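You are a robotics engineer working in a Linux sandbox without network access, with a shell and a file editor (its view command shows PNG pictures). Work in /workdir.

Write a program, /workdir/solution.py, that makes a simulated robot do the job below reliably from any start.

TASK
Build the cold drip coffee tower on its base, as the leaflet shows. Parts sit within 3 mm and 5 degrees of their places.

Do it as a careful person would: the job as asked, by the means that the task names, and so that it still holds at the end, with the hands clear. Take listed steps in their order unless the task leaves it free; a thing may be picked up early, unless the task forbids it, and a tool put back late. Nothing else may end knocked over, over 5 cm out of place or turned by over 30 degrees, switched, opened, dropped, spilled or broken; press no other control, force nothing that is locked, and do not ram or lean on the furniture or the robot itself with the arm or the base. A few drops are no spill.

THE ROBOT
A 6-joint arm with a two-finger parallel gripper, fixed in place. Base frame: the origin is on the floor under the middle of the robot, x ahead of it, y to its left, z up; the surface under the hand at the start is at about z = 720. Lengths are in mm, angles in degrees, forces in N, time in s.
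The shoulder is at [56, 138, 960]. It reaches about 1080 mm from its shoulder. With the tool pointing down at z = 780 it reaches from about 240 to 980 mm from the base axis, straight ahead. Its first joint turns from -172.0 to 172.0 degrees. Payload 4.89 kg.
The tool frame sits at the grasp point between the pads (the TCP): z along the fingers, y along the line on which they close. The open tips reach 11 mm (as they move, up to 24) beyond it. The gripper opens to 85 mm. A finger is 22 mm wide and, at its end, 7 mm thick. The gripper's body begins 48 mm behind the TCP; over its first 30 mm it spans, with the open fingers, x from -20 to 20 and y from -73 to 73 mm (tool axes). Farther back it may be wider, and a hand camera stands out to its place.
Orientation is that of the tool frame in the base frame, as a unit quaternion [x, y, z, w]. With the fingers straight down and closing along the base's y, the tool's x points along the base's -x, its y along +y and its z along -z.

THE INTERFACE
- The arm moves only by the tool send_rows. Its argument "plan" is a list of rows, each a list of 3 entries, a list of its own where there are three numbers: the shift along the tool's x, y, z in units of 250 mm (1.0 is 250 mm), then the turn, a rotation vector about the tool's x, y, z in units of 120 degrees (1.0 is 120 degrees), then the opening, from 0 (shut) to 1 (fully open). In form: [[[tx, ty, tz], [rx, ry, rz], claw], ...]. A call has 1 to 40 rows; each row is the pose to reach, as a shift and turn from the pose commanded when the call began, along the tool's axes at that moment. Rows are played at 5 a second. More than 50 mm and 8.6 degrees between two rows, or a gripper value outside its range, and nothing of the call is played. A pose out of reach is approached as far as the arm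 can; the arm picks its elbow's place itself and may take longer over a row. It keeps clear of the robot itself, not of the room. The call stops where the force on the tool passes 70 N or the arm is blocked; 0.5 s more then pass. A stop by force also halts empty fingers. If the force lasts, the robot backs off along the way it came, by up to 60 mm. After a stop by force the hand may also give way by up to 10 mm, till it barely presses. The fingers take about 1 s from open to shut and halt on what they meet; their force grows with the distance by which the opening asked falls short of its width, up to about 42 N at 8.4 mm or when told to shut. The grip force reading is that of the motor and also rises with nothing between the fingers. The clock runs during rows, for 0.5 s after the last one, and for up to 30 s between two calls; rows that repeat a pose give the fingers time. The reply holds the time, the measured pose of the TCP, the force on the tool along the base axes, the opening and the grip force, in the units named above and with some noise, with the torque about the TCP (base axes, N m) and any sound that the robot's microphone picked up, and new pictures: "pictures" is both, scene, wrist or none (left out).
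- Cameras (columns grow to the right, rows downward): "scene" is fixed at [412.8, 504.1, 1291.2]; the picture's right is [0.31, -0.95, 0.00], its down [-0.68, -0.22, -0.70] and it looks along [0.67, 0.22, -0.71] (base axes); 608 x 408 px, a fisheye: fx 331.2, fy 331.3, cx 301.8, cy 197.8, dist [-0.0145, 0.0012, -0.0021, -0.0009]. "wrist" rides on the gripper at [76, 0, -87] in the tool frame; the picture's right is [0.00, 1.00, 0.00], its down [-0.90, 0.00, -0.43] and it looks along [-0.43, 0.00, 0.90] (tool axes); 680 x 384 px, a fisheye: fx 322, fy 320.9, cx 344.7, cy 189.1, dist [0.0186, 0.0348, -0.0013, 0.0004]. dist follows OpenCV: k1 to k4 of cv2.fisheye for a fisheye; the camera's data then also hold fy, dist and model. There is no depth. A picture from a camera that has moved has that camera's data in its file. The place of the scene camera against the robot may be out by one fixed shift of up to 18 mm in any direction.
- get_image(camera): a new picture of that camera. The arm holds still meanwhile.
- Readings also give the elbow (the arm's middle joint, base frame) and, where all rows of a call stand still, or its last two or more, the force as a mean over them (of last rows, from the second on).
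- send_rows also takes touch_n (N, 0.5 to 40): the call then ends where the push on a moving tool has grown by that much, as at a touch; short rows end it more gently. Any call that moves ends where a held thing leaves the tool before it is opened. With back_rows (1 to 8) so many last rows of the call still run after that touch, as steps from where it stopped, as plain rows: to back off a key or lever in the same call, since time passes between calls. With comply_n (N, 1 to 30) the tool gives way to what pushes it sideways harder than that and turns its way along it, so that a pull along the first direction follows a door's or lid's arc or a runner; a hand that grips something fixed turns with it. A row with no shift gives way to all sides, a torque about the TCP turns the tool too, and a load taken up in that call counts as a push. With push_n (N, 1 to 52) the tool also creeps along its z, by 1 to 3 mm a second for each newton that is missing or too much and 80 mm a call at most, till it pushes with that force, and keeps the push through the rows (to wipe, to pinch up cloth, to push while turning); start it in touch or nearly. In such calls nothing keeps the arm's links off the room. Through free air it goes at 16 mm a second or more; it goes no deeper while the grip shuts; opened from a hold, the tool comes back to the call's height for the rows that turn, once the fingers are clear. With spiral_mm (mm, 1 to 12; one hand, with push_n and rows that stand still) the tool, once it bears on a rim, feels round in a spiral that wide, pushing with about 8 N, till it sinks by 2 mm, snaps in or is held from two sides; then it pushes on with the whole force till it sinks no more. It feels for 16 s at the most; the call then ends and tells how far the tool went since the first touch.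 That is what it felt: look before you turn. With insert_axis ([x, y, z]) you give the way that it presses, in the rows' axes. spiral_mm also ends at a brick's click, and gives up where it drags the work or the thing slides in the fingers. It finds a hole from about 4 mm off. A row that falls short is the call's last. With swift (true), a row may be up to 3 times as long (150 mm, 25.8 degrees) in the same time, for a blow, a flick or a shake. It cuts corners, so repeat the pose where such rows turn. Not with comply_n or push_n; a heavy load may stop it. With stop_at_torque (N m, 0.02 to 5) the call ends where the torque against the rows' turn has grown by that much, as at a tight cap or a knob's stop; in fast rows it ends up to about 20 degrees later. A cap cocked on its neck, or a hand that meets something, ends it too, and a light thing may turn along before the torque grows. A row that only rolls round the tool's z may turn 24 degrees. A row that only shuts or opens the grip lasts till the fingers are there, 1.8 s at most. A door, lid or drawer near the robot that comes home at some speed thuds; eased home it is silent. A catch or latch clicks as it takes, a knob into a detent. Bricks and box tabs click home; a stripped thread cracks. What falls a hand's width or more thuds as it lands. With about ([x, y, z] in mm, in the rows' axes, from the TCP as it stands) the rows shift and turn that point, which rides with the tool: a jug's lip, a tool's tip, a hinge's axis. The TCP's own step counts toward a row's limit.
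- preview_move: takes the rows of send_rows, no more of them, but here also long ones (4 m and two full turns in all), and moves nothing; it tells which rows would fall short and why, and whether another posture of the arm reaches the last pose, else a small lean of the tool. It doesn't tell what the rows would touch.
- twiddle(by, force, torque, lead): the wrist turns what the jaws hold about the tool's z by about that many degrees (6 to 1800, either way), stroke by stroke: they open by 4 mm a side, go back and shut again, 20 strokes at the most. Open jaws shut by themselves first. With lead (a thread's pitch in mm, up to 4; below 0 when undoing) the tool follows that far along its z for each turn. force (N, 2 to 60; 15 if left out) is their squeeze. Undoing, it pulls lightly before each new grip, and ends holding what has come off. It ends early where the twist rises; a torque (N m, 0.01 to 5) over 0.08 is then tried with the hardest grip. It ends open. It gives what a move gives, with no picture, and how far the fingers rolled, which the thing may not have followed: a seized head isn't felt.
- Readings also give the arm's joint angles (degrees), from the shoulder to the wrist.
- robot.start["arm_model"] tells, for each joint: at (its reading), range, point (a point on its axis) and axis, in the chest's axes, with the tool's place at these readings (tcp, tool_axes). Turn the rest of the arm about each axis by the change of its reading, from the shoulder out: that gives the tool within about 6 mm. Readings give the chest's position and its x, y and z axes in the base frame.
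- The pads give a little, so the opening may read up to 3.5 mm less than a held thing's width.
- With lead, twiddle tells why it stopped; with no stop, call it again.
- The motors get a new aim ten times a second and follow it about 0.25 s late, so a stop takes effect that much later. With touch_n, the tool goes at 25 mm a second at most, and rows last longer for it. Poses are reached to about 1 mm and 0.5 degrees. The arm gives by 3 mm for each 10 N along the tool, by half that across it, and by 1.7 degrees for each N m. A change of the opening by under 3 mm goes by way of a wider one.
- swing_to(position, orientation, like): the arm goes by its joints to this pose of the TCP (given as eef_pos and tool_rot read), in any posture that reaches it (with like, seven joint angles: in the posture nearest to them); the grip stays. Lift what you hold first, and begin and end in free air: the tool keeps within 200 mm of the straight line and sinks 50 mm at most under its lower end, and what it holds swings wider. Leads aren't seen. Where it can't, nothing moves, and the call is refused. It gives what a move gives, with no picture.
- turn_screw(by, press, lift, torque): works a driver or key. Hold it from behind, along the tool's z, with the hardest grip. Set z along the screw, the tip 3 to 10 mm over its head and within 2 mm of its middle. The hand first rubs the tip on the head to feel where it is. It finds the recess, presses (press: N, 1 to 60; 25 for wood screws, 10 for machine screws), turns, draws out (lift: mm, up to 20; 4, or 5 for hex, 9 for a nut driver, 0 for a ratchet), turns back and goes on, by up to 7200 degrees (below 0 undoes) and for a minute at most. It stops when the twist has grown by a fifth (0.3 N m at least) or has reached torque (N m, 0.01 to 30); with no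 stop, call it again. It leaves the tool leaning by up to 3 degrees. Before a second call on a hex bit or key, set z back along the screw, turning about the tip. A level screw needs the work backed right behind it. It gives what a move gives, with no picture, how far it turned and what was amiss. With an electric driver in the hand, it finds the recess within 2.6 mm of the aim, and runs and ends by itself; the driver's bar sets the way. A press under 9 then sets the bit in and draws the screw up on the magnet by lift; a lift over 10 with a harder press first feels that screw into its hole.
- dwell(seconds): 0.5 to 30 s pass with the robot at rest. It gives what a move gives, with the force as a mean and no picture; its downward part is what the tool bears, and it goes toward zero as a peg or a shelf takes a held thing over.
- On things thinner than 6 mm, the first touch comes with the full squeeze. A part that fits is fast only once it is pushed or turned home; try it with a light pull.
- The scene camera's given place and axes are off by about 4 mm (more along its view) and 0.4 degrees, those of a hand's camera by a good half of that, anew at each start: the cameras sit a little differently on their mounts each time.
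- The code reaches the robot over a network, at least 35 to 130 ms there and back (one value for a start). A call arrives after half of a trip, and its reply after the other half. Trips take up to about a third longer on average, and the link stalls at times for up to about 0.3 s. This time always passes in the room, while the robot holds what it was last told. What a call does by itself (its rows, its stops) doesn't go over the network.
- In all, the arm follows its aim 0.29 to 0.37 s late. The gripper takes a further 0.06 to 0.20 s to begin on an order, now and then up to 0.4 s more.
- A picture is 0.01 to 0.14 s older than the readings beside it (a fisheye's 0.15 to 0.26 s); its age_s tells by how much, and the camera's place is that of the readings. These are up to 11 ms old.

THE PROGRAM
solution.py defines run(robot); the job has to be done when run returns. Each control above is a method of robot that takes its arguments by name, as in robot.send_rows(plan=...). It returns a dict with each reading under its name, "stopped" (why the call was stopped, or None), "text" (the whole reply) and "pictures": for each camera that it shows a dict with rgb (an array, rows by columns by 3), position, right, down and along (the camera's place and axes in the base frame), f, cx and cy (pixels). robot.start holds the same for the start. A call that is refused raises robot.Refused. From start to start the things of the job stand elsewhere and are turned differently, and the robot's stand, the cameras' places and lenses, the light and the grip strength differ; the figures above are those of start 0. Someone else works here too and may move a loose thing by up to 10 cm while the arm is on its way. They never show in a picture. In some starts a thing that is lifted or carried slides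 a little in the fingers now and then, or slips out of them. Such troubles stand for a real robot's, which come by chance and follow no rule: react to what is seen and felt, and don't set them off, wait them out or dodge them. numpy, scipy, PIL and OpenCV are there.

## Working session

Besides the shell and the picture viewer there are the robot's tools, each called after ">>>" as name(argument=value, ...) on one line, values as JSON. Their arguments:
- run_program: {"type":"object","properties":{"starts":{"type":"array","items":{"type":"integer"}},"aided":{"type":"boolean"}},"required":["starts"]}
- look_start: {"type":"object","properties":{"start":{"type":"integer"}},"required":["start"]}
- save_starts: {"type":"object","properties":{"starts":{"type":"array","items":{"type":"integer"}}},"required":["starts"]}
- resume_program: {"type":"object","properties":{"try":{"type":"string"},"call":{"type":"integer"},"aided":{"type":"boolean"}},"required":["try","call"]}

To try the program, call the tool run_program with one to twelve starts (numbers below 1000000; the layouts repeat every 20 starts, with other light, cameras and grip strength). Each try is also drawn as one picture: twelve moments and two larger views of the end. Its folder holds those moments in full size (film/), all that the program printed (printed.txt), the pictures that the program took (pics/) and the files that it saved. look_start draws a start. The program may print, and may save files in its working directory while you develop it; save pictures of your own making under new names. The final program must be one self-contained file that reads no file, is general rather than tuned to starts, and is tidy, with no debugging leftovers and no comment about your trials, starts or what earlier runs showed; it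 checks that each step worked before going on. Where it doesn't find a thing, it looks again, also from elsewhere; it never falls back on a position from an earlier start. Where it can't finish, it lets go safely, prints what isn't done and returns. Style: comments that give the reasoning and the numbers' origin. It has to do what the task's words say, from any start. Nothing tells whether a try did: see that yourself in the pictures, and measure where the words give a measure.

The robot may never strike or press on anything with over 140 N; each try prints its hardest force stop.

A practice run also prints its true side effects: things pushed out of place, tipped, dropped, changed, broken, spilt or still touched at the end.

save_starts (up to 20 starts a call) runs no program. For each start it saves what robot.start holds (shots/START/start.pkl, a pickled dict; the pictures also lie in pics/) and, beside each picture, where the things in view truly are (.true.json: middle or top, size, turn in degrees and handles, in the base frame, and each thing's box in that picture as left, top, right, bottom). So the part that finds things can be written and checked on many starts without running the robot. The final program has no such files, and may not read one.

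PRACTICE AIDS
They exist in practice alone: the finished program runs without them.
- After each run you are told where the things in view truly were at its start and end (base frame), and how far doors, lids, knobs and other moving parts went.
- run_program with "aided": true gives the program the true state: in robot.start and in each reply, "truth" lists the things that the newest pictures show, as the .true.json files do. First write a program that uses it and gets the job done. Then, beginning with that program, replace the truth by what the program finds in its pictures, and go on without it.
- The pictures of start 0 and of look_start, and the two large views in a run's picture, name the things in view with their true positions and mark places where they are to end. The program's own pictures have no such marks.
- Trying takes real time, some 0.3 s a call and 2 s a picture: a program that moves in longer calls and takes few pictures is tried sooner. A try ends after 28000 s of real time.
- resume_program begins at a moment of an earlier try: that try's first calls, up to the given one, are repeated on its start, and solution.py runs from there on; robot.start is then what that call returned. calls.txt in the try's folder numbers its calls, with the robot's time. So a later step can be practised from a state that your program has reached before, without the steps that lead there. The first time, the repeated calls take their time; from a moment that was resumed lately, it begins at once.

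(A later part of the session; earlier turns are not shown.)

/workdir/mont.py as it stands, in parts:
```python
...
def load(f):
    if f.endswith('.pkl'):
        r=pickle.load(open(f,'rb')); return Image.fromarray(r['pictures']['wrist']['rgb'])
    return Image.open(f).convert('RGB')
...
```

```bash
cd /workdir && cat src/c_vision.py && cat lib0.py && cat det.py && cat ba.py && cat mont.py
```

```text
# ---------------------------------------------------------------- the wrist camera

def tip_reach(width):
    """How far the fingertips stand beyond the TCP (measured by touching the table)."""
    return np.interp(width, [0, 10, 25, 40, 55, 70, 85], [23.8, 24.2, 23.8, 22.5, 19.8, 16.1, 11.1])


def reading_pose(reply):
    return pose(reply['eef_pos'], Rotation.from_quat(reply['tool_rot']).as_matrix())


def camera_pose(picture):
    axes = np.array([picture['right'], picture['down'], picture['along']], float).T
    return pose(picture['position'], Rotation.from_matrix(axes).as_matrix())


class Mount:
    """Where the camera sits on the tool: as given, and as calibrated."""

    def __init__(self, start):
        self.given = inverse(reading_pose(start)) @ camera_pose(start['pictures']['wrist'])
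        self.correct(np.zeros(6))

    def correct(self, error):
        self.error = np.array(error)
        self.pose = pose(self.given[:3, 3] + error[:3], spin(error[3:]) @ self.given[:3, :3])


class View:
    """A wrist picture with the tool's pose at that moment."""

    def __init__(self, reply, mount):
        picture = reply['pictures']['wrist']
        self.mount = mount
        self.focal = np.array([picture['f'], picture['fy']])
        self.centre = np.array([picture['cx'], picture['cy']])
        self.dist = picture['dist']
        # The picture's axes carry one digit more than the tool's quaternion.
        axes = camera_pose(picture)[:3, :3] @ mount.given[:3, :3].T
        self.tool = pose(reply['eef_pos'], axes)
        self.image = cv2.GaussianBlur(picture['rgb'].astype(np.float32), (0, 0), 0.7)
        self.free = np.zeros(self.image.shape[:2], np.float32)
        self.free[5:-5, 5:-5] = 1
        self.free[cv2.dilate((picture['rgb'].max(2) == 0).astype(np.uint8), np.ones((9, 9))) > 0] = 0
        self.hide_fingers(reply['width'])

    @property
    def camera(self):
        return self.tool @ self.mount.pose

    def project(self, points):
        """Pixels of points in the base frame (OpenCV's fisheye model)."""
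        camera = self.camera
        q = (points - camera[:3, 3]) @ camera[:3, :3]
        side = np.hypot(q[..., 0], q[..., 1]) + 1e-9
        theta = np.minimum(np.arctan2(side, q[..., 2]), 1.4)  # far outside the picture already
        bent = theta * (1 + theta ** 2 * np.polyval(self.dist[::-1], theta ** 2))
        return q[..., :2] * (bent / side)[..., None] * self.focal + self.centre

    def hide(self, corners):
        """Leave out the part of the picture that the convex hull of these points covers."""
        corners = np.asarray(corners, float)
        between = (corners[:, None] + corners[None]).reshape(-1, 3) / 2  # the lens bends edges
        hull = cv2.convexHull(np.round(self.project(between)).astype(np.int32))
        cv2.fillConvexPoly(self.free, hull, 0)
        cv2.polylines(self.free, [hull], True, 0, 7)

    def hide_fingers(self, width):
        tip, pad = tip_reach(width), width / 2
        sections = ([(11, pad, tip - 2), (11, pad + 7, tip - 2), (11, pad + 12, tip - 11),
                     (11, pad + 12, tip - 45), (11, pad, tip - 45)],
                    [(14, pad, tip - 39), (14, pad + 33, tip - 43), (18, 5, -68), (18, 76, -68)])
        for side in (1, -1):
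            for section in sections:
                self.hide(apply(self.tool, [(x * s, y * side, z) for x, y, z in section for s in (1, -1)]))

    def sample(self, pixels, layer=None):
        pixels = pixels.astype(np.float32)
        layer = self.image if layer is None else layer
        return cv2.remap(layer, pixels[..., 0], pixels[..., 1], cv2.INTER_LINEAR)

    def sees(self, points):
        return self.sample(self.project(points)[None], self.free)[0] > 0.99

    def colours(self, points):
        """RGB at those of the points that are in sight."""
        return self.sample(self.project(points)[None])[0][self.sees(points)]


# ---------------------------------------------------------------- finding outlines

EDGE = 2.5  # grey levels per pixel that count as half an edge; grain and wood stay below it


def edge_field(views, xs, ys, z):
    """Edges of all views, drawn on the level plane at z as strength * exp(2i * direction).
    Edges that truly lie at this height fall on each other; all others scatter."""
    total = np.zeros((len(ys), len(xs)), np.complex64)
    seen = np.zeros(total.shape, np.float32)
    step = xs[1] - xs[0]
    coarse = np.stack(np.meshgrid(xs[::4], ys[::4], z), -1)[:, :, 0]
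    grid = np.meshgrid(np.arange(len(xs), dtype=np.float32) / 4, np.arange(len(ys), dtype=np.float32) / 4)
    for view in views:
        # The mapping is smooth, so every fourth cell is projected and the rest filled in.
        pixels = cv2.remap(view.project(coarse).astype(np.float32), *grid, cv2.INTER_LINEAR)
        distance = np.linalg.norm(coarse - view.camera[:3, 3], axis=-1).astype(np.float32)
        per_mm = view.focal[0] / cv2.remap(distance, *grid, cv2.INTER_LINEAR, borderMode=cv2.BORDER_REPLICATE)
        flat = view.sample(pixels)
        gx, gy = (cv2.Sobel(flat, -1, a, 1 - a, scale=1 / 8) for a in (1, 0))
        xx, yy, xy = (gx * gx).mean(2), (gy * gy).mean(2), (gx * gy).mean(2)
        weight = cv2.erode(view.sample(pixels, view.free), np.ones((3, 3))) * np.minimum(per_mm, 1) ** 2
        weight[-4:] = weight[:, -4:] = 0
        total += weight * (xx - yy + 2j * xy) / (xx + yy + (EDGE * np.minimum(per_mm * step, 1.5)) ** 2)
        seen += weight
    return total / (seen + 0.4)  # one distant view alone is weak evidence


def match_map(views, outline, window, step, z, yaws=(0,)):
    """How well an upright outline with its foot at height z fits at each place in the window
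    (x0, y0, x1, y1). Gives the score and the best yaw for each cell, and the cells' x and y."""
    points, tangents = outline.level_edges()
    rim = np.hypot(points[:, 0], points[:, 1]).max() + 5 * step
    xs, ys = (window[k] - rim + step * np.arange(cv2.getOptimalDFTSize(int((window[k + 2] - window[k] + 2 * rim) / step)))
              for k in (0, 1))
    spectra = {h: fft2(edge_field(views, xs, ys, z + h)) for h in np.unique(points[:, 2])}
    best, best_yaw = np.full((len(ys), len(xs)), -1.0, np.float32), np.zeros((len(ys), len(xs)))
    for yaw in yaws:
        cells = (points @ turn('z', yaw).T)[:, :2] / step
        phase = -np.exp(2j * np.radians(heading(tangents.T) + yaw))
        product = 0
        for h, spectrum in spectra.items():
            kernel, here = np.zeros(best.shape, np.complex64), points[:, 2] == h
            for corner in ((0, 0), (0, 1), (1, 0), (1, 1)):
                cell = np.floor(cells[here]).astype(int) + corner
                share = (1 - np.abs(cells[here] - cell)).prod(1)
                np.add.at(kernel, (cell[:, 1], cell[:, 0]), share * phase[here])
            product = product + spectrum * np.conj(fft2(kernel))
        score = ifft2(product).real / len(points)
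        best_yaw[score > best] = yaw
        best = np.maximum(best, score)
    in_x, in_y = (xs >= window[0]) & (xs <= window[2]), (ys >= window[1]) & (ys <= window[3])
    return best[in_y][:, in_x], best_yaw[in_y][:, in_x], xs[in_x], ys[in_y]


def matches(views, outline, window, step, z, yaws=(0,), count=1):
    """The best places for an outline, as (score, pose), at least 25 mm apart."""
    score, yaw, xs, ys = match_map(views, outline, window, step, z, yaws)
    found = []
    for _ in range(count):
        row, col = np.unravel_index(score.argmax(), score.shape)
        found.append((float(score[row, col]), pose((xs[col], ys[row], z), turn('z', yaw[row, col]))))
        score[np.hypot(xs[None] - xs[col], ys[:, None] - ys[row]) < 25] = -1
    return found
import numpy as np, pickle, time
from scipy.spatial.transform import Rotation as Rot
def downR(yaw, pitch=0.0):
    # tool pointing down; yaw about base z; pitch about tool y
    R0=np.array([[-1,0,0],[0,1,0],[0,0,-1.]])
    return Rot.from_euler('z',yaw,degrees=True).as_matrix()@R0@Rot.from_euler('y',pitch,degrees=True).as_matrix()
class Arm:
    def __init__(s,robot):
        s.r=robot; s.last=robot.start; s.sync(); s.claw=1.0; s.n=0
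    def sync(s):
        s.p=np.array(s.last['eef_pos'],float); s.R=Rot.from_quat(s.last['tool_rot']).as_matrix()
    def go(s,p=None,R=None,claw=None,step=40,hold=0,**kw):
        p=s.p if p is None else np.array(p,float); R=s.R if R is None else R
        if claw is not None: s.claw=claw
        while True:
            s.sync()
            d=s.R.T@(p-s.p); rv=Rot.from_matrix(s.R.T@R).as_rotvec(degrees=True)
            n=int(max(1,np.ceil(np.linalg.norm(d)/step),np.ceil(np.linalg.norm(rv)/8.0)))
            m=min(n,40-hold)
            rows=[[list(d*k/n/250),list(rv*k/n/120),s.claw] for k in range(1,m+1)]
            rows+= [rows[-1]]*hold
            s.last=s.r.send_rows(plan=rows,**kw)
            if s.last['stopped']:
                print('stopped',s.last['text']); s.sync(); return s.last
            s.p=s.p+s.R@d*m/n; s.R=s.R@Rot.from_rotvec(rv*m/n,degrees=True).as_matrix()
            if m==n: return s.last
    def pic(s,name,cam='wrist'):
        r=s.r.get_image(camera=cam)
        pickle.dump(r,open(f'{name}.pkl','wb'))
        return r
    def shot(s,name):
        r=s.r.send_rows(plan=[[[0,0,0],[0,0,0],s.claw]],pictures='wrist'); s.last=r
        pickle.dump(r,open(f'{name}.pkl','wb')); return r
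    def look(s,name,target,dist,yaw,pitch,off=15,safe=None):
        # camera at dist from target; target seen 'off' degrees from picture middle away from fingers
        R=downR(yaw,pitch)
        a=np.radians(25.5-off); d=R@np.array([-np.sin(a),0,np.cos(a)])
        p=np.array(target,float)-d*dist-R@np.array([76,0,-87.])
        if safe is not None:
            if s.p[2]<safe: s.go([s.p[0],s.p[1],safe])
            s.go([p[0],p[1],max(safe,p[2])],R)
        r=s.go(p,R,hold=1)
        print(name,np.round(np.array(r['eef_pos'])-p,1))
        return s.shot(name)
from lib import *
import pickle,glob,time,sys
np.set_printoptions(suppress=True,precision=2,linewidth=200)
L=lambda f:pickle.load(open(f,'rb'))
O=Outline
deck=O().ring(17.4,22).rect(62.5,52.5,22)
for a in(50,-50):
    for b in(40,-40): deck.ring(4.6,22,a,b)
base=O().ring(30,21).rect(75,65,21,20)
for a in(50,-50):
    for b in(40,-40): base.ring(4,31,a,b)
rack=O()
for a in(26,-26):
    for b in(-78,-26,26,78): rack.ring(4,119,a,b).ring(8.5,104,a,b).ring(8.5,10,a,b)
valve=O()
for s in(1,-1): valve.line((-37,7.2*s,8),(-24,7.2*s,8),8).line((-21,2.2*s,8),(6,2.2*s,8),10).line((14,5*s,8),(32,5*s,8),10).line((32,5*s,8),(38,1*s,8),3).line((13,5*s,8),(13,10*s,8),3).line((10,4*s,8),(10,10*s,8),3)
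valve.line((-38.5,-5,8),(-38.5,5,8),6)
SH={'holed deck':(deck,np.arange(0,180,3)),'tower base':(base,np.arange(0,180,3)),'rack':(rack,np.arange(0,180,2)),'valve':(valve,np.arange(0,360,6)),
'catch glass':(O().ring(28.3,66).ring(25.5,66).ring(25.4,6).ring(28.3,1),(0,)),
'water reservoir':(O().ring(31,74).ring(28.2,74).ring(28,17).ring(31,13).ring(5.8,17),(0,)),
'coffee chamber':(O().ring(25.8,76).ring(23.3,76).ring(22.8,49.5).ring(23,14),(0,)),
'cork ring':(O().ring(29.3,15).ring(11,15,n=40),(0,)),
'drip spreader':(O().ring(21.8,3).ring(4,39.5).ring(4.6,3),(0,)),
'lid':(O().ring(32,9).ring(9,22,n=30),(0,))}
if __name__=='__main__':
  for d in sorted(glob.glob('runs/00[67]_*'))[int(sys.argv[1])::2]:
    t0=time.time(); rs=[L(f'{d}/s{i}.pkl') for i in range(6)]; m=Mount(rs[0]); vs=[View(r,m) for r in rs]; T=L(d+'/truth.pkl'); out=[]; res={}
    for k,(o,y) in SH.items():
        M=matches(vs,o,(130,-200,1080,800),2,720,y,4); res[k]=M
        tr=[np.array(t['centre'][:2]) for t in T if t['name']==k]
        if k=='rack': tr=[np.mean([t['centre'][:2] for t in T if 'post' in t['name']],0)]
        out.append(k.split()[-1][:5]+':'+','.join(f"{s*100:.0f}{'*' if any(np.linalg.norm(p[:2,3]-t)<8 for t in tr) else ''}" for s,p in M[:3]))
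    pickle.dump(res,open(d+'/det.pkl','wb'))
    print(d[-2:],' '.join(out),f'{time.time()-t0:.0f}s',flush=True)
from geo import *
import glob,sys
from scipy.optimize import least_squares
np.set_printoptions(suppress=True,precision=2,linewidth=200)
T0=np.array([76,0,-87.]); 
cams=[Cam(f) for f in sorted(glob.glob('runs/003_start0/c??.pkl'))]
R0=Rot.from_matrix([c.tR.T@c.R for c in cams]).mean().as_matrix(); print(Rot.from_matrix(R0).as_euler('xyz',degrees=True))
for c in cams:
    u,_,vt=np.linalg.svd(c.R); c.R=u@vt
    c.pos0=c.pos.copy(); c.R0=c.R.copy(); c.img=cv2.GaussianBlur(c.rgb.astype(np.float32),(0,0),0.6)
    g=c.rgb.max(2); m=(g<75).astype(np.uint8); m[:230]=0
    m=cv2.morphologyEx(m,cv2.MORPH_OPEN,np.ones((7,7))); c.mask=cv2.dilate(m,np.ones((19,19)))
def circ(x,y,r,n):
    a=np.arange(n)*2*np.pi/n; return np.c_[x+r*np.cos(a),y+r*np.sin(a),0*a],np.c_[-np.sin(a),np.cos(a),0*a]
def rect(w,h,n=12):
    t=np.linspace(-.9,.9,n);P=[];T=[]
    for s in(1,-1):
        P+=[np.c_[t*w,0*t+s*h,0*t],np.c_[0*t+s*w,t*h,0*t]];T+=[np.tile([-s,0,0],(n,1)),np.tile([0,s,0],(n,1))]
    return np.vstack(P),np.vstack(T)
def place(PT,x):
    R=Rot.from_euler('z',x[3],degrees=True).as_matrix(); return PT[0]@R.T+x[:3],PT[1]@R.T
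def cat(L): return np.vstack([a for a,b in L]),np.vstack([b for a,b in L])
def model(x):
    g=x[6:]
    d=cat([circ(0,0,g[12],32)]+[circ(a*g[14],b*g[15],g[13],12) for a in(1,-1) for b in (1,-1)])
    return cat([place(d,g[0:4]),place(d,g[4:8])])
def setcam(x,mode):
    dR=Rot.from_rotvec(x[3:6],degrees=True).as_matrix()
    for c in cams:
        if mode=='cam': tR=c.R0@R0.T; c.pos=c.pos0+tR@x[:3]; c.R=tR@dR@R0
        elif mode=='tool': c.pos=c.tp+c.tR@(T0+x[:3]); c.R=c.tR@dR@R0
        else: tR=c.R0@R0.T; c.pos=c.tp+tR@(T0+x[:3]); c.R=tR@dR@R0
def meas(c,P,T,reach):
    uv=c.proj(P); t=c.proj(P+T*.1)-uv; t/=np.linalg.norm(t,axis=1)[:,None]; n=np.c_[t[:,1],-t[:,0]]
    n*=-1
    s=np.arange(-reach-1,reach+1.01,.25); q=(uv[:,None]+s[None,:,None]*n[:,None]).astype(np.float32)
    pr=cv2.remap(c.img,q[...,0],q[...,1],cv2.INTER_CUBIC).mean(2)
    g=pr[:,4:]-pr[:,:-4]; s=s[2:-2]; k=np.clip(g.argmax(1),2,len(s)-3); i=np.arange(len(k))
    a,b,cc=g[i,k-2],g[i,k],g[i,k+2]; off=s[k]+.5*np.clip(.5*(a-cc)/(a-2*b+cc-1e-6),-1,1)
    ok=(uv[:,0]>8)&(uv[:,0]<672)&(uv[:,1]>8)&(uv[:,1]<376)&(b>12)
    ok&=c.mask[np.clip(uv[:,1].astype(int),0,383),np.clip(uv[:,0].astype(int),0,679)]==0
    return uv+off[:,None]*n,n,ok
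for mode in('cam','tool','mix'):
  for fixg in (0,1):
    x=np.r_[0,0,0,0,0,0,678,532,742,-44,790,423,742,-44,0,0,0,0,17.5,4.7,50,40.]
    for reach in(7,6,4,3,2,2):
        setcam(x,mode); P,T=model(x); M=[meas(c,P,T,reach) for c in cams]
        def res(x,split=False):
            setcam(x,mode); P,T=model(x)
            r=[((c.proj(P)-q)*n).sum(1)[ok] for c,(q,n,ok) in zip(cams,M)]
            return r if split else np.r_[np.concatenate(r),x[14:18],(x[20:]-[50,40])*100*fixg]
        o=least_squares(res,x,loss='soft_l1',f_scale=.3); x=o.x
    print(mode,x[:6],x[6:14],x[18:]); print('  ',np.array([np.median(abs(r)) for r in res(x,True) if len(r)]), np.median(abs(o.fun)))
    print('  sd',np.sqrt(np.diag(np.linalg.inv(o.jac.T@o.jac)))[:6]*.3)
    # per-view shifts
    sh=[]
    for c,(q,n,ok),r in zip(cams,M,res(x,True)):
        if ok.sum()>30: sh.append(least_squares(lambda d:n[ok]@d-r,[0,0],loss='soft_l1',f_scale=.3).x)
    print('  view shifts px',np.array(sh).T)
import sys,pickle
from PIL import Image
def load(f):
    if f.endswith('.pkl'):
        r=pickle.load(open(f,'rb')); return Image.fromarray(r['pictures']['wrist']['rgb'])
    return Image.open(f).convert('RGB')
out=sys.argv[1]; cols=int(sys.argv[2]); sc=float(sys.argv[3]); rot=int(sys.argv[4])
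ims=[load(f).rotate(rot,expand=True) for f in sys.argv[5:]]
ims=[i.resize((int(i.width*sc),int(i.height*sc)),Image.LANCZOS) for i in ims]
w=max(i.width for i in ims);h=max(i.height for i in ims)
W=Image.new('RGB',(w*cols,h*((len(ims)+cols-1)//cols)))
for k,i in enumerate(ims): W.paste(i,((k%cols)*w,(k//cols)*h))
W.save(out)
```

```bash
cd /workdir && python3 - <<'E'
import pickle,json
s=pickle.load(open('shots/0/start.pkl','rb'))
print(s.keys()); print(json.dumps(s['arm_model'])[:2500])
T=pickle.load(open('runs/006_start20/truth.pkl','rb'))
for t in T: print(t)
E
ls runs/009_start0 runs/004_start0 runs/003_start0 v | head -150; cat geo.py meas.py
```

```text
dict_keys(['stopped', 'text', 't', 'eef_pos', 'tool_rot', 'contact_force', 'torque', 'width', 'grip_force', 'joint angles', 'elbow', 'chest position', 'chest axes', 'pictures', 'arm_model'])
{"at": [1.63, 2.19, 0.0, 107.84, 110.01, 89.86, 1.61], "range": [[-170.0, 170.0], [-95.0, 112.0], [0.0, 0.0], [2.0, 164.0], [-66.0, 273.0], [-170.0, 170.0], [-175.0, 175.0]], "point": [[60.0, 0.0, 0.0], [56.1, 137.9, 0.0], [56.1, 137.9, 0.0], [76.0, 7.5, 424.7], [444.1, 17.9, 290.4], [440.5, 144.9, 290.4], [540.4, 148.0, 190.4]], "axis": [[0.0, 0.0, 1.0], [-0.0284, 0.9996, 0.0], [0.0, 0.0, 0.0], [-0.0284, 0.9996, 0.0], [0.0284, -0.9996, 0.0], [-0.9996, -0.0284, 0.0004], [-0.0005, 0.0025, -1.0]], "slides": [false, false, false, false, false, false, false], "tcp": [540.4, 148.3, 48.3], "tool_axes": [[-1.0, -0.0003, 0.0005], [-0.0003, 1.0, 0.0025], [-0.0005, 0.0025, -1.0]]}
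{'name': 'tower base', 'centre': [628.0, 375.0, 737.0], 'size': [150.0, 130.0, 35.0], 'yaw': -37.0, 'tilt': 0, 'foot_top_z': [720.0, 755.0]}
{'name': 'pale post', 'centre': [415.0, 553.0, 786.0], 'size': [17.0, 17.0, 112.0], 'yaw': -53.0, 'tilt': 0, 'foot_top_z': [730.0, 842.0]}
{'name': 'pale post', 'centre': [488.0, 544.0, 786.0], 'size': [17.0, 17.0, 112.0], 'yaw': -53.0, 'tilt': 0, 'foot_top_z': [730.0, 842.0]}
{'name': 'pale post', 'centre': [498.0, 617.0, 786.0], 'size': [17.0, 17.0, 112.0], 'yaw': -53.0, 'tilt': 0, 'foot_top_z': [730.0, 842.0]}
{'name': 'pale post', 'centre': [571.0, 607.0, 786.0], 'size': [17.0, 17.0, 112.0], 'yaw': -53.0, 'tilt': 0, 'foot_top_z': [730.0, 842.0]}
{'name': 'holed deck', 'centre': [678.0, 532.0, 737.0], 'size': [125.0, 105.0, 10.0], 'yaw': -44.0, 'tilt': 0, 'foot_top_z': [732.0, 742.0]}
{'name': 'dark post', 'centre': [447.0, 512.0, 786.0], 'size': [17.0, 17.0, 113.0], 'yaw': -53.0, 'tilt': 0, 'foot_top_z': [730.0, 843.0]}
{'name': 'dark post', 'centre': [457.0, 585.0, 786.0], 'size': [17.0, 17.0, 113.0], 'yaw': -53.0, 'tilt': 0, 'foot_top_z': [730.0, 843.0]}
{'name': 'dark post', 'centre': [529.0, 575.0, 786.0], 'size': [17.0, 17.0, 113.0], 'yaw': -53.0, 'tilt': 0, 'foot_top_z': [730.0, 843.0]}
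{'name': 'dark post', 'centre': [539.0, 648.0, 786.0], 'size': [17.0, 17.0, 113.0], 'yaw': -53.0, 'tilt': 0, 'foot_top_z': [730.0, 843.0]}
{'name': 'holed deck', 'centre': [790.0, 423.0, 737.0], 'size': [125.0, 105.0, 10.0], 'yaw': -44.0, 'tilt': 0, 'foot_top_z': [732.0, 742.0]}
{'name': 'catch glass', 'centre': [859.0, 235.0, 753.0], 'size': [57.0, 57.0, 66.0], 'yaw': -143.0, 'tilt': 0, 'foot_top_z': [720.0, 786.0]}
{'name': 'cork ring', 'centre': [732.0, 255.0, 727.0], 'size': [59.0, 59.0, 15.0], 'yaw': -16.0, 'tilt': 0, 'foot_top_z': [720.0, 735.0]}
{'name': 'coffee chamber', 'centre': [423.0, 340.0, 758.0], 'size': [52.0, 52.0, 76.0], 'yaw': 53.0, 'tilt': 0, 'foot_top_z': [720.0, 796.0]}
{'name': 'drip spreader', 'centre': [562.0, 492.0, 740.0], 'size': [44.0, 44.0, 40.0], 'yaw': 39.0, 'tilt': 0, 'foot_top_z': [720.0, 760.0]}
{'name': 'water reservoir', 'centre': [652.0, 153.0, 757.0], 'size': [62.0, 62.0, 74.0], 'yaw': 75.0, 'tilt': 0, 'foot_top_z': [720.0, 794.0]}
runs/003_start0:
base1.pkl
c00.pkl
c01.pkl
c02.pkl
c03.pkl
c04.pkl
c05.pkl
c06.pkl
c07.pkl
c08.pkl
c09.pkl
c10.pkl
c11.pkl
calls.txt
cham0.pkl
cham1.pkl
cork0.pkl
cork1.pkl
deck0.pkl
deck1.pkl
film
film.png
glass0.pkl
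glass1.pkl
holder0.pkl
l0.pkl
l1.pkl
l2.pkl
l3.pkl
l4.pkl
l5.pkl
l6.pkl
l7.pkl
l8.pkl
lid0.pkl
lid1.pkl
pics
post0.pkl
post1.pkl
printed.txt
res0.pkl
res1.pkl
solution.py
spr0.pkl
spr1.pkl
valve0.pkl
valve1.pkl
valve2.pkl

runs/004_start0:
base1.pkl
calls.txt
cham0.pkl
cham1.pkl
cork0.pkl
cork1.pkl
deck0.pkl
deck1.pkl
film
film.png
glass0.pkl
glass1.pkl
holder0.pkl
lid0.pkl
lid1.pkl
pics
post0.pkl
post1.pkl
printed.txt
res0.pkl
res1.pkl
solution.py
spr0.pkl
spr1.pkl
valve0.pkl
valve1.pkl
valve2.pkl

runs/009_start0:
calls.txt
cork1.pkl
film
film.png
holder0.pkl
holder1.pkl
lid0.pkl
lid1.pkl
lid2.pkl
lid3.pkl
pics
printed.txt
solution.py

v:
a.png
b.png
leaf0.png
scenes0.png
scenes1.png
scenes2.png
scenes3.png
wrists0.png
wrists1.png
wrists2.png
wrists3.png
import numpy as np, pickle, cv2
from scipy.spatial.transform import Rotation as Rot
class Cam:
    def __init__(s,r):
        if isinstance(r,str): r=pickle.load(open(r,'rb'))
        s.r=r; p=r['pictures']['wrist']; s.rgb=p['rgb']; s.pos=np.array(p['position'],float)
        s.R=np.array([p['right'],p['down'],p['along']],float).T
        s.f=np.array([p['f'],p['fy']]); s.c=np.array([p['cx'],p['cy']]); s.k=np.array(p['dist'])
        if 'eef_pos' in r: s.tp=np.array(r['eef_pos']); s.tR=Rot.from_quat(r['tool_rot']).as_matrix()
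    def proj(s,P):
        q=(np.asarray(P,float)-s.pos)@s.R
        r=np.hypot(q[...,0],q[...,1])+1e-9; t=np.arctan2(r,q[...,2]); t2=t*t
        td=t*(1+t2*(s.k[0]+t2*(s.k[1]+t2*(s.k[2]+t2*s.k[3]))))
        return q[...,:2]*(td/r)[...,None]*s.f+s.c
    def ray(s,uv):
        m=(np.asarray(uv,float)-s.c)/s.f; td=np.linalg.norm(m,axis=-1)+1e-9; t=td.copy()
        for _ in range(12):
            t2=t*t; t=td/(1+t2*(s.k[0]+t2*(s.k[1]+t2*(s.k[2]+t2*s.k[3]))))
        return np.concatenate([m*(np.sin(t)/td)[...,None],np.cos(t)[...,None]],-1)@s.R.T
    def onz(s,uv,z):
        d=s.ray(uv); return s.pos+d*((z-s.pos[2])/d[...,2])[...,None]
    def plane(s,o,ex,ey,w,h,res):
        a=np.arange(-w/2,w/2,res); b=np.arange(h/2,-h/2,-res)
        P=np.asarray(o,float)+a[None,:,None]*np.asarray(ex,float)+b[:,None,None]*np.asarray(ey,float)
        uv=s.proj(P).astype(np.float32)
        return cv2.remap(s.rgb,uv[...,0],uv[...,1],cv2.INTER_CUBIC)
def grid(im,w,h,res,step=10,z0=0):
    im=im.copy()
    for a in np.arange(-(w//2//step)*step,w/2,step):
        x=int((a+w/2)/res); im[::4,min(x,im.shape[1]-1)]=(0,255,255); cv2.putText(im,f'{a:.0f}',(x+1,10),0,0.35,(255,0,255),1)
    for b in np.arange(-(h//2//step)*step,h/2,step):
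        y=int((h/2-b)/res); im[min(y,im.shape[0]-1),::4]=(0,255,255); cv2.putText(im,f'{b+z0:.0f}',(0,y-1),0,0.35,(255,0,255),1)
    return im
from geo import *
from PIL import Image
R='runs/004_start0/'
def side(name,ctr,w,h,res,zc):
    c=Cam(R+name+'.pkl'); d=np.array(ctr[:2])-c.pos[:2]; d/=np.linalg.norm(d)
    return grid(c.plane([ctr[0],ctr[1],720+zc],[d[1],-d[0],0],[0,0,1],w,h,res),w,h,res,10,zc)
def top(name,ctr,z,w,h,res,yaw=0):
    c=Cam(R+name+'.pkl'); a=np.radians(yaw)
    return grid(c.plane([ctr[0],ctr[1],720+z],[np.cos(a),np.sin(a),0],[-np.sin(a),np.cos(a),0],w,h,res),w,h,res)
def sheet(ims,cols,out):
    w=max(i.shape[1] for i in ims);h=max(i.shape[0] for i in ims)
    W=Image.new('RGB',(w*cols,h*((len(ims)+cols-1)//cols)))
    for k,i in enumerate(ims): W.paste(Image.fromarray(i),((k%cols)*w,(k//cols)*h))
    W.save(out)
if __name__=='__main__':
    sheet([side('res1',[652,153],100,120,.25,40),side('cham1',[423,340],100,120,.25,40),side('glass1',[859,235],100,120,.25,40),
       side('lid1',[480,242],100,120,.25,30),side('cork1',[732,255],100,120,.25,30),side('spr1',[562,492],100,120,.25,30)],3,'v/a.png')
    sheet([top('valve0',[365,465],7,100,60,.15,-31),top('valve2',[365,465],7,100,60,.15,-31),top('valve1',[365,465],7,100,60,.15,-31),top('holder0',[601,658],28,100,60,.15,-53)],2,'v/b.png')
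```

View /workdir/start0/pics/000_scene.png

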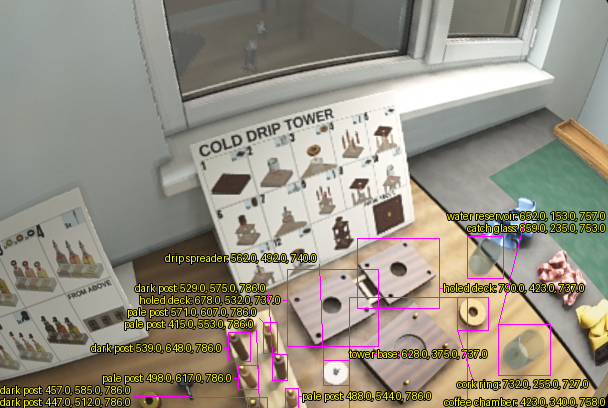

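View /workdir/v/leaf0.png

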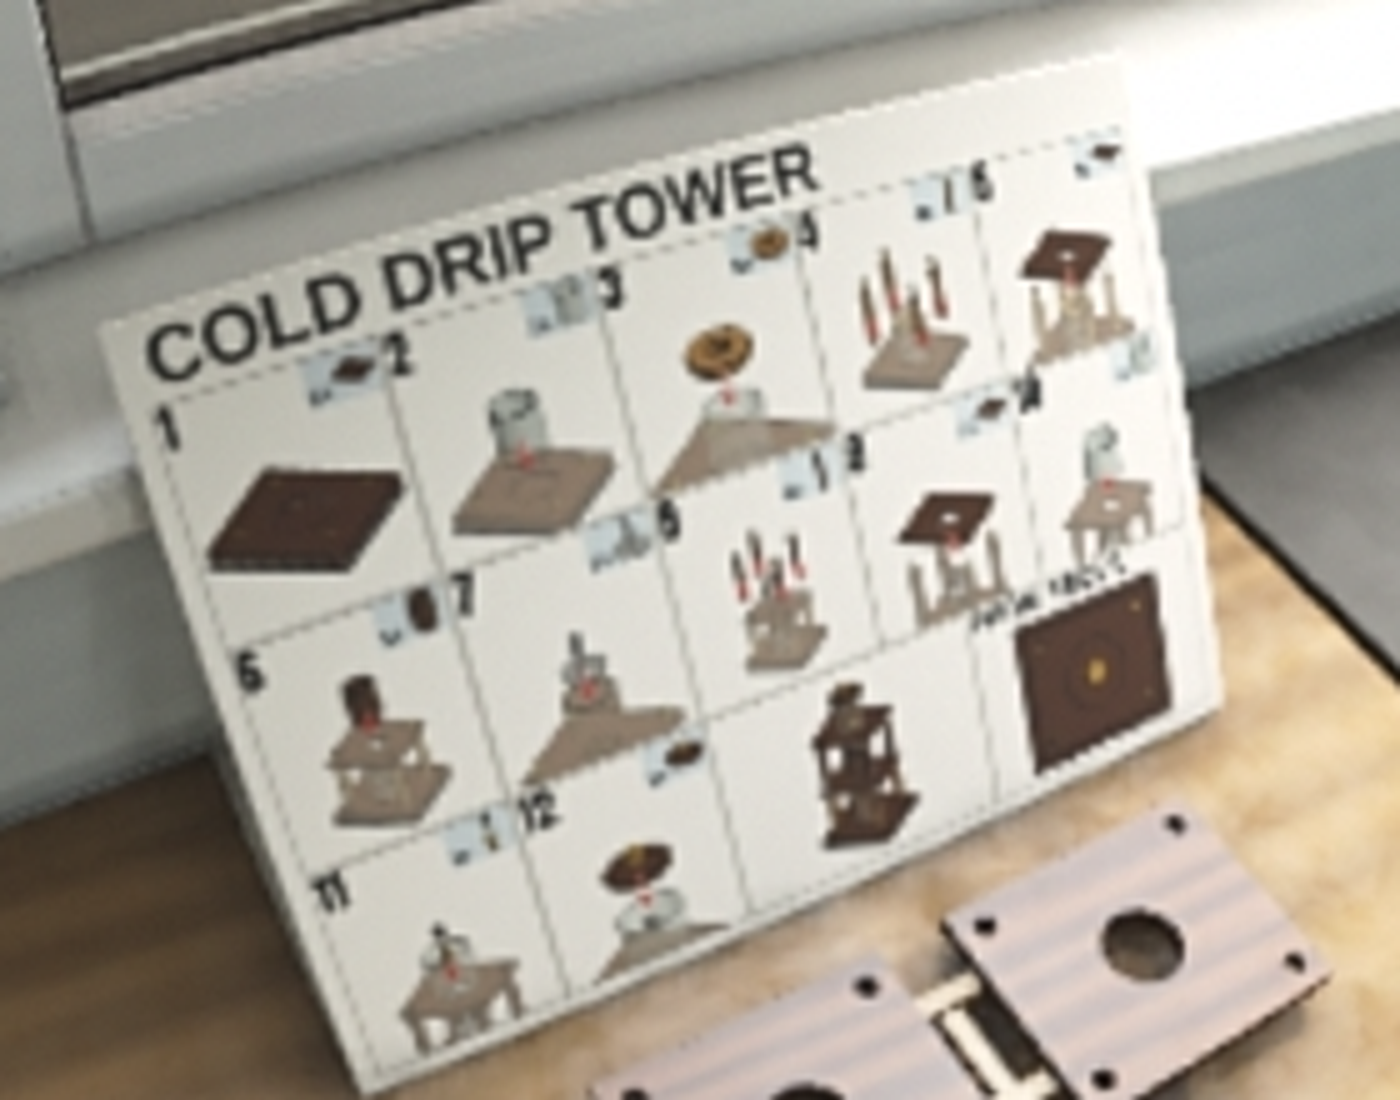

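```bash
cd /workdir && R=runs/004_start0; python3 mont.py v/a.png 3 1 0 $R/res0.pkl $R/cham0.pkl $R/glass0.pkl $R/lid0.pkl $R/cork0.pkl $R/spr0.pkl $R/valve0.pkl $R/post0.pkl $R/holder0.pkl $R/base1.pkl $R/deck0.pkl $R/post1.pkl
```

```text
(no output)
```

View /workdir/v/a.png

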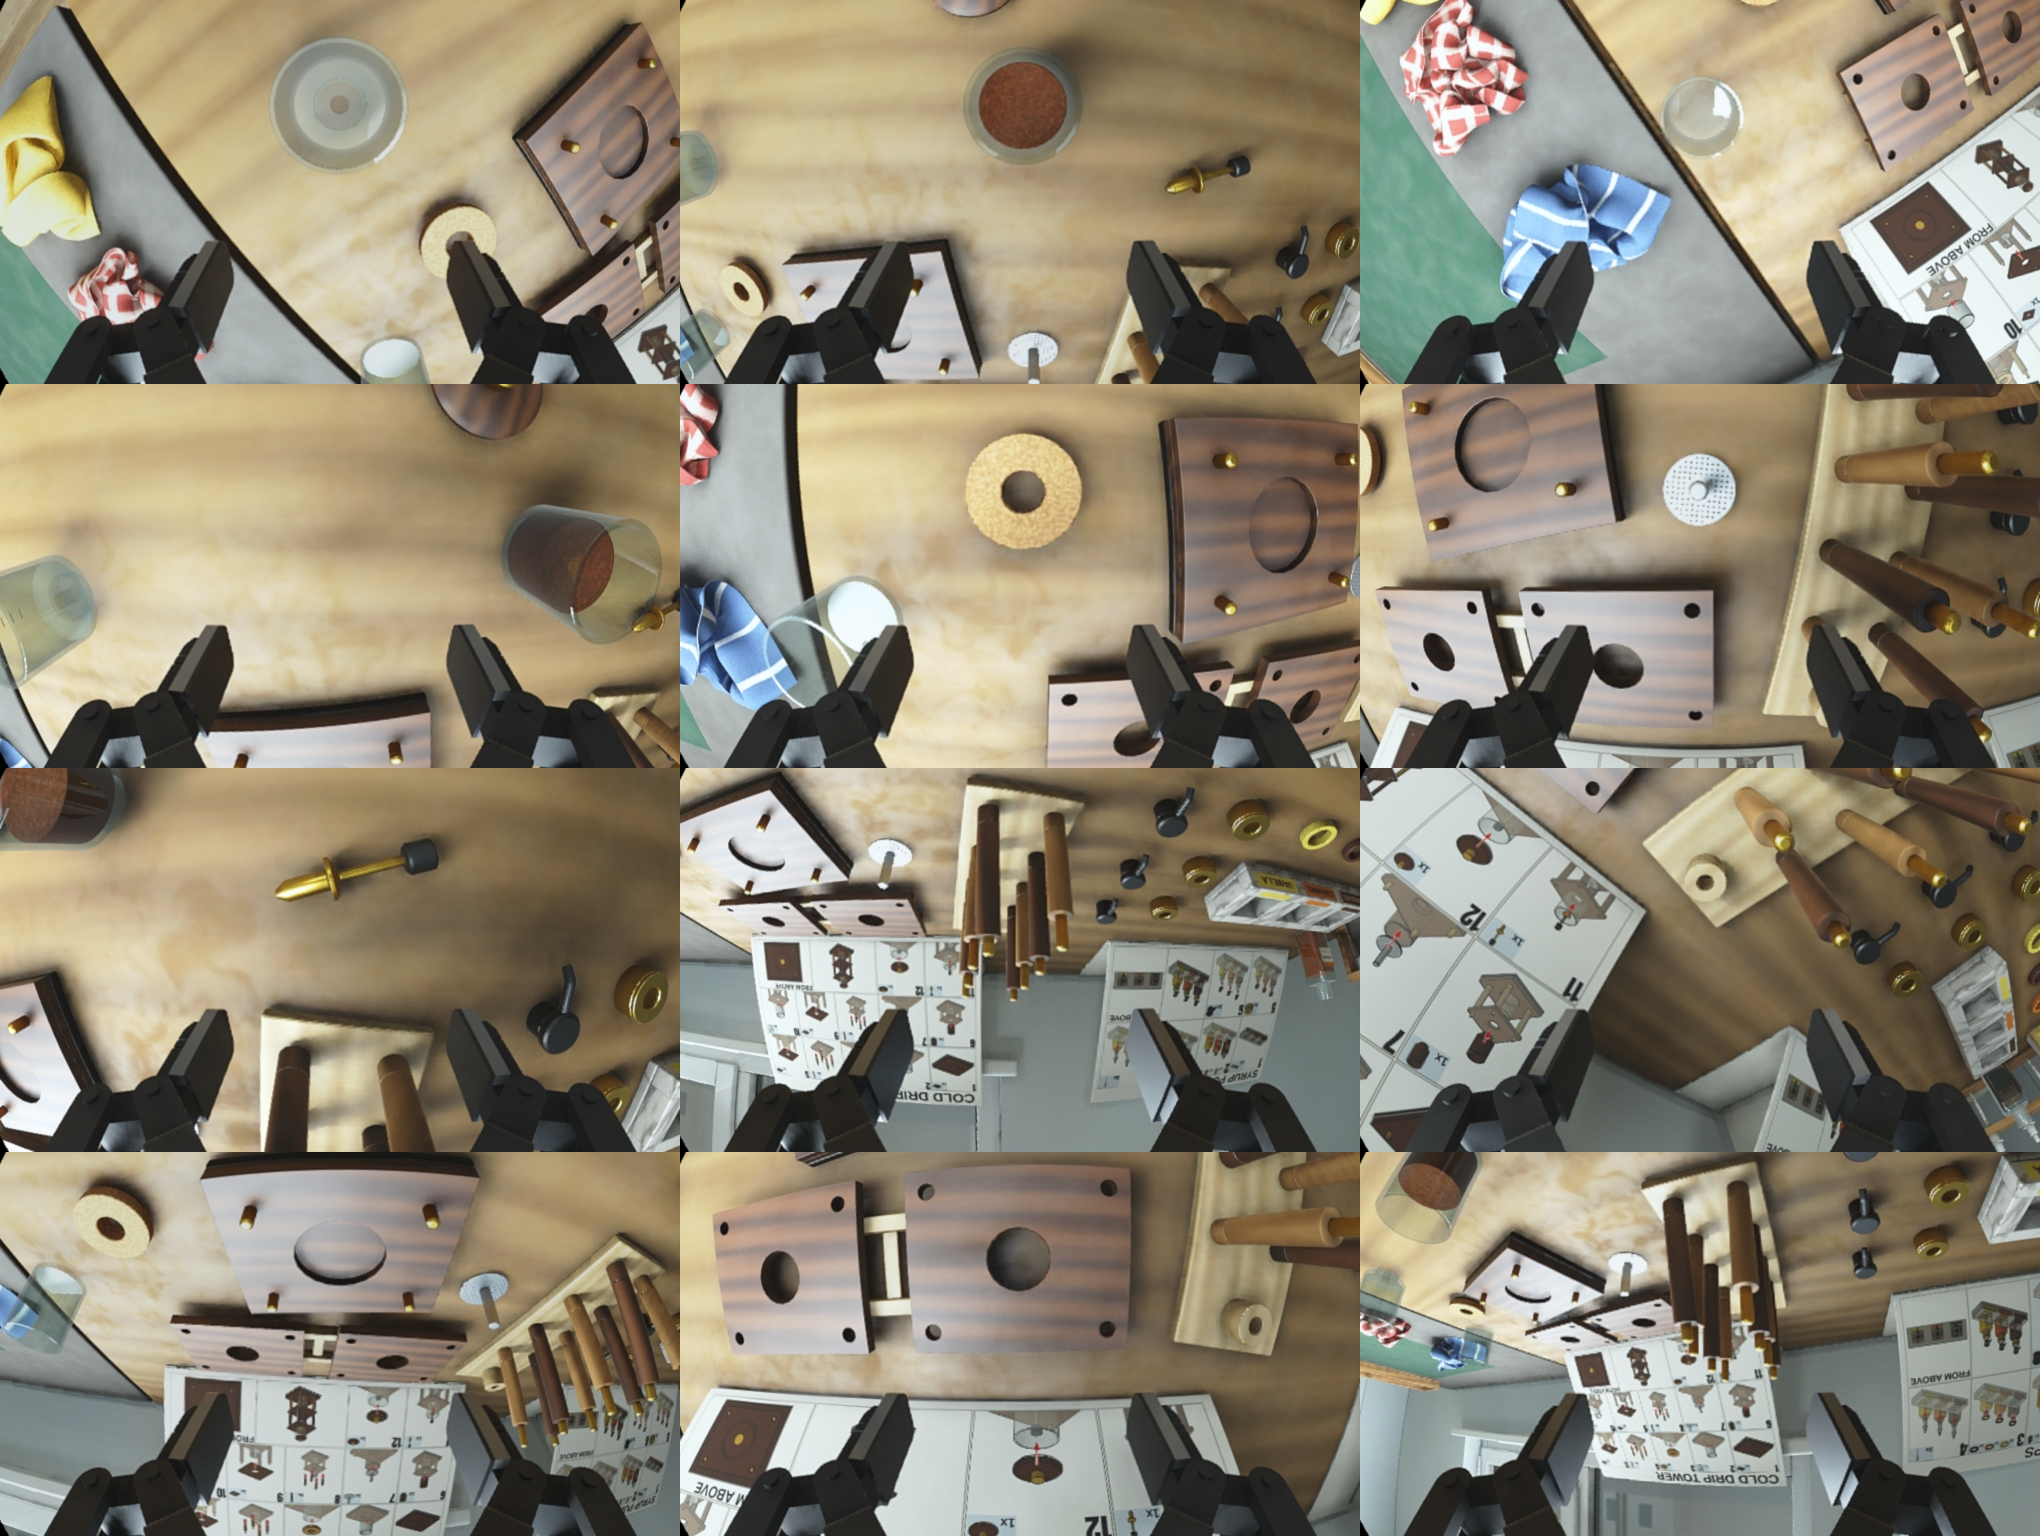

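```bash
cd /workdir && sed -n '/^def run/,$p' runs/006_start20/solution.py; python3 - <<'E'
import pickle,numpy as np
for i in range(0,20,1):
    s=pickle.load(open(f'shots/{i}/start.pkl','rb'))
    import json,glob
    T=json.load(open(glob.glob(f'shots/{i}/pics/*wrist.true.json')[0]))
    print(i,s['chest position'],s['chest axes'][0],s['eef_pos'],s['tool_rot'],s['arm_model']['point'][0])
import glob
for d in sorted(glob.glob('runs/00[67]_*')):
    T=pickle.load(open(d+'/truth.pkl','rb')); b=[t for t in T if t['name']=='tower base'][0]
    print(d[-2:],b['centre'],b['yaw'],round(np.hypot(b['centre'][0]-60,b['centre'][1])),b['foot_top_z'])
E
```

```text
def run(robot):
    a=Arm(robot); T={}
    def keep(r):
        for t in r.get('truth') or []: T[(t['name'],tuple(t['centre']))]=t
    keep(robot.start)
    st=[(380,0),(380,35),(380,70),(640,50),(640,27),(640,3)]
    if a.p[1]>300: st=[st[i] for i in (2,1,0,5,4,3)]
    for i,(rad,az) in enumerate(st):
        R=downR(az,12); c=np.array([60+rad*np.cos(np.radians(az)),rad*np.sin(np.radians(az)),1100])
        r=a.go(c-R@[76,0,-87.],R,hold=2,step=48,pictures='wrist'); keep(r); pickle.dump(r,open(f's{i}.pkl','wb'))
    D=np.array([t['centre'] for t in T.values() if t['name']=='holed deck']); M=D.mean(0)
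    az=np.degrees(np.arctan2(M[1],M[0]-60)); e=np.array([np.cos(np.radians(az)),np.sin(np.radians(az)),0])
    for i,(dy,pitch,back,h) in enumerate([(-85,12,60,235),(0,-12,190,220),(0,5,100,230),(85,12,60,235)]):
        R=downR(az+dy,pitch); c=M-e*back+[0,0,h]
        if dy: c=c+R@[50,0,0]*[1,1,0]
        p=c-R@[76,0,-87.]
        r=a.go(p,R,hold=2,step=48,pictures='wrist'); pickle.dump(r,open(f'c{i}.pkl','wb'))
        if np.abs(r['eef_pos']-p).max()>4: print('short',i,np.round(r['eef_pos']-p))
    pickle.dump(list(T.values()),open('truth.pkl','wb'))
    if robot.start['eef_pos'][0]>540 and robot.start['eef_pos'][1]>100:
        for p in ([520,300,950],[560,240,900],[560,240,930]):
            for k in range(4):
                r=a.go(p,downR(30),hold=0 if k else 1); print(np.round(np.array(r['eef_pos'])-p,1),np.round(Rot.from_matrix(downR(30).T@Rot.from_quat(r['tool_rot']).as_matrix()).as_rotvec(degrees=True),1))
0 [0.1, -0.1, 959.9] [1.0, 0.0, 0.0] [540.3, 148.4, 1008.4] [0.0, 1.0, 0.001, 0.0] [60.0, 0.0, 0.0]
1 [-0.1, 0.1, 960.0] [1.0, 0.0, 0.0] [547.3, -101.9, 1010.3] [0.0, 1.0, 0.0, 0.0] [60.0, 0.0, 0.0]
2 [-0.1, 0.1, 960.0] [1.0, 0.0, 0.0] [450.7, 259.7, 968.1] [0.0, 1.0, 0.0, 0.0] [60.0, 0.0, 0.0]
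3 [-0.0, -0.1, 960.1] [1.0, 0.0, 0.0] [396.5, 261.6, 1048.5] [0.0, 1.0, 0.0, 0.0] [60.0, 0.0, 0.0]
4 [0.1, 0.1, 959.9] [1.0, 0.0, 0.0] [556.1, 70.6, 1005.6] [0.0, 1.0, 0.0, 0.0] [60.0, 0.0, 0.0]
5 [-0.0, 0.1, 960.2] [1.0, 0.0, 0.0] [206.9, 519.0, 969.2] [0.0, 1.0, 0.0, 0.0] [60.0, 0.0, 0.0]
6 [-0.0, -0.1, 960.1] [1.0, 0.0, 0.0] [308.2, 412.2, 1049.0] [-0.001, 1.0, 0.0, 0.0] [60.0, 0.0, 0.0]
7 [-0.1, 0.1, 960.1] [1.0, 0.0, 0.0] [557.8, 56.2, 1051.6] [0.0, 1.0, 0.0, 0.0] [60.0, 0.0, 0.0]
8 [0.0, -0.0, 960.1] [1.0, 0.0, 0.0] [183.0, 400.7, 1039.1] [0.0, 1.0, 0.0, 0.0] [60.0, 0.0, 0.0]
9 [-0.1, -0.1, 960.1] [1.0, 0.0, 0.0] [123.6, 596.6, 964.8] [0.0, 1.0, 0.0, 0.0] [60.0, 0.0, 0.0]
10 [-0.1, 0.0, 960.1] [1.0, 0.0, 0.0] [538.1, 329.8, 984.6] [0.0, 1.0, 0.0, -0.001] [60.0, 0.0, 0.0]
11 [-0.0, -0.1, 960.1] [1.0, 0.0, 0.0] [339.9, 295.2, 1003.1] [0.0, 1.0, 0.0, 0.0] [60.0, 0.0, 0.0]
12 [0.0, -0.1, 959.9] [1.0, 0.0, 0.0] [261.4, 548.4, 1045.7] [0.0, 1.0, 0.0, 0.0] [60.0, 0.0, 0.0]
13 [0.1, 0.0, 960.1] [1.0, 0.0, 0.0] [118.8, 621.0, 1010.3] [0.0, 1.0, 0.0, 0.0] [60.0, 0.0, 0.0]
14 [0.0, -0.1, 960.1] [1.0, 0.0, 0.0] [555.2, 78.0, 971.2] [0.0, 1.0, 0.001, -0.001] [60.0, 0.0, 0.0]
15 [0.1, 0.1, 959.9] [1.0, 0.0, 0.0] [185.5, 447.4, 1055.6] [0.0, 1.0, 0.0, 0.0] [60.0, 0.0, 0.0]
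16 [0.2, 0.0, 959.9] [1.0, 0.0, 0.0] [555.0, -2.4, 1012.2] [0.0, 1.0, 0.0, 0.0] [60.0, 0.0, 0.0]
17 [-0.1, -0.1, 960.0] [1.0, 0.0, 0.0] [515.2, 327.8, 1044.5] [0.0, 1.0, 0.0, -0.001] [60.0, 0.0, 0.0]
18 [-0.0, -0.1, 960.0] [1.0, 0.0, 0.0] [205.1, 594.1, 994.5] [0.0, 1.0, 0.0, 0.0] [60.0, 0.0, 0.0]
19 [-0.1, -0.0, 960.0] [1.0, 0.0, 0.0] [560.1, 15.6, 1021.6] [0.0, 1.0, 0.0, 0.0] [60.0, 0.0, 0.0]
20 [628.0, 375.0, 737.0] -37.0 681 [720.0, 755.0]
21 [541.0, 278.0, 737.0] -42.0 556 [720.0, 755.0]
22 [532.0, 341.0, 737.0] -63.0 582 [720.0, 755.0]
23 [645.0, 252.0, 737.0] -38.0 637 [720.0, 755.0]
24 [558.0, 256.0, 737.0] -36.0 560 [720.0, 755.0]
25 [633.0, 156.0, 737.0] -39.0 594 [720.0, 755.0]
26 [442.0, 223.0, 737.0] 44.0 442 [720.0, 755.0]
27 [536.0, 287.0, 737.0] -41.0 556 [720.0, 755.0]
28 [420.0, 309.0, 737.0] -51.0 474 [720.0, 755.0]
29 [577.0, 294.0, 737.0] 43.0 595 [720.0, 755.0]
32 [518.0, 76.0, 737.0] 47.0 464 [720.0, 755.0]
34 [685.0, 314.0, 737.0] 9.0 699 [720.0, 755.0]
35 [764.0, 273.0, 737.0] 147.0 755 [720.0, 755.0]
36 [720.0, 321.0, 737.0] -48.0 734 [720.0, 755.0]
```

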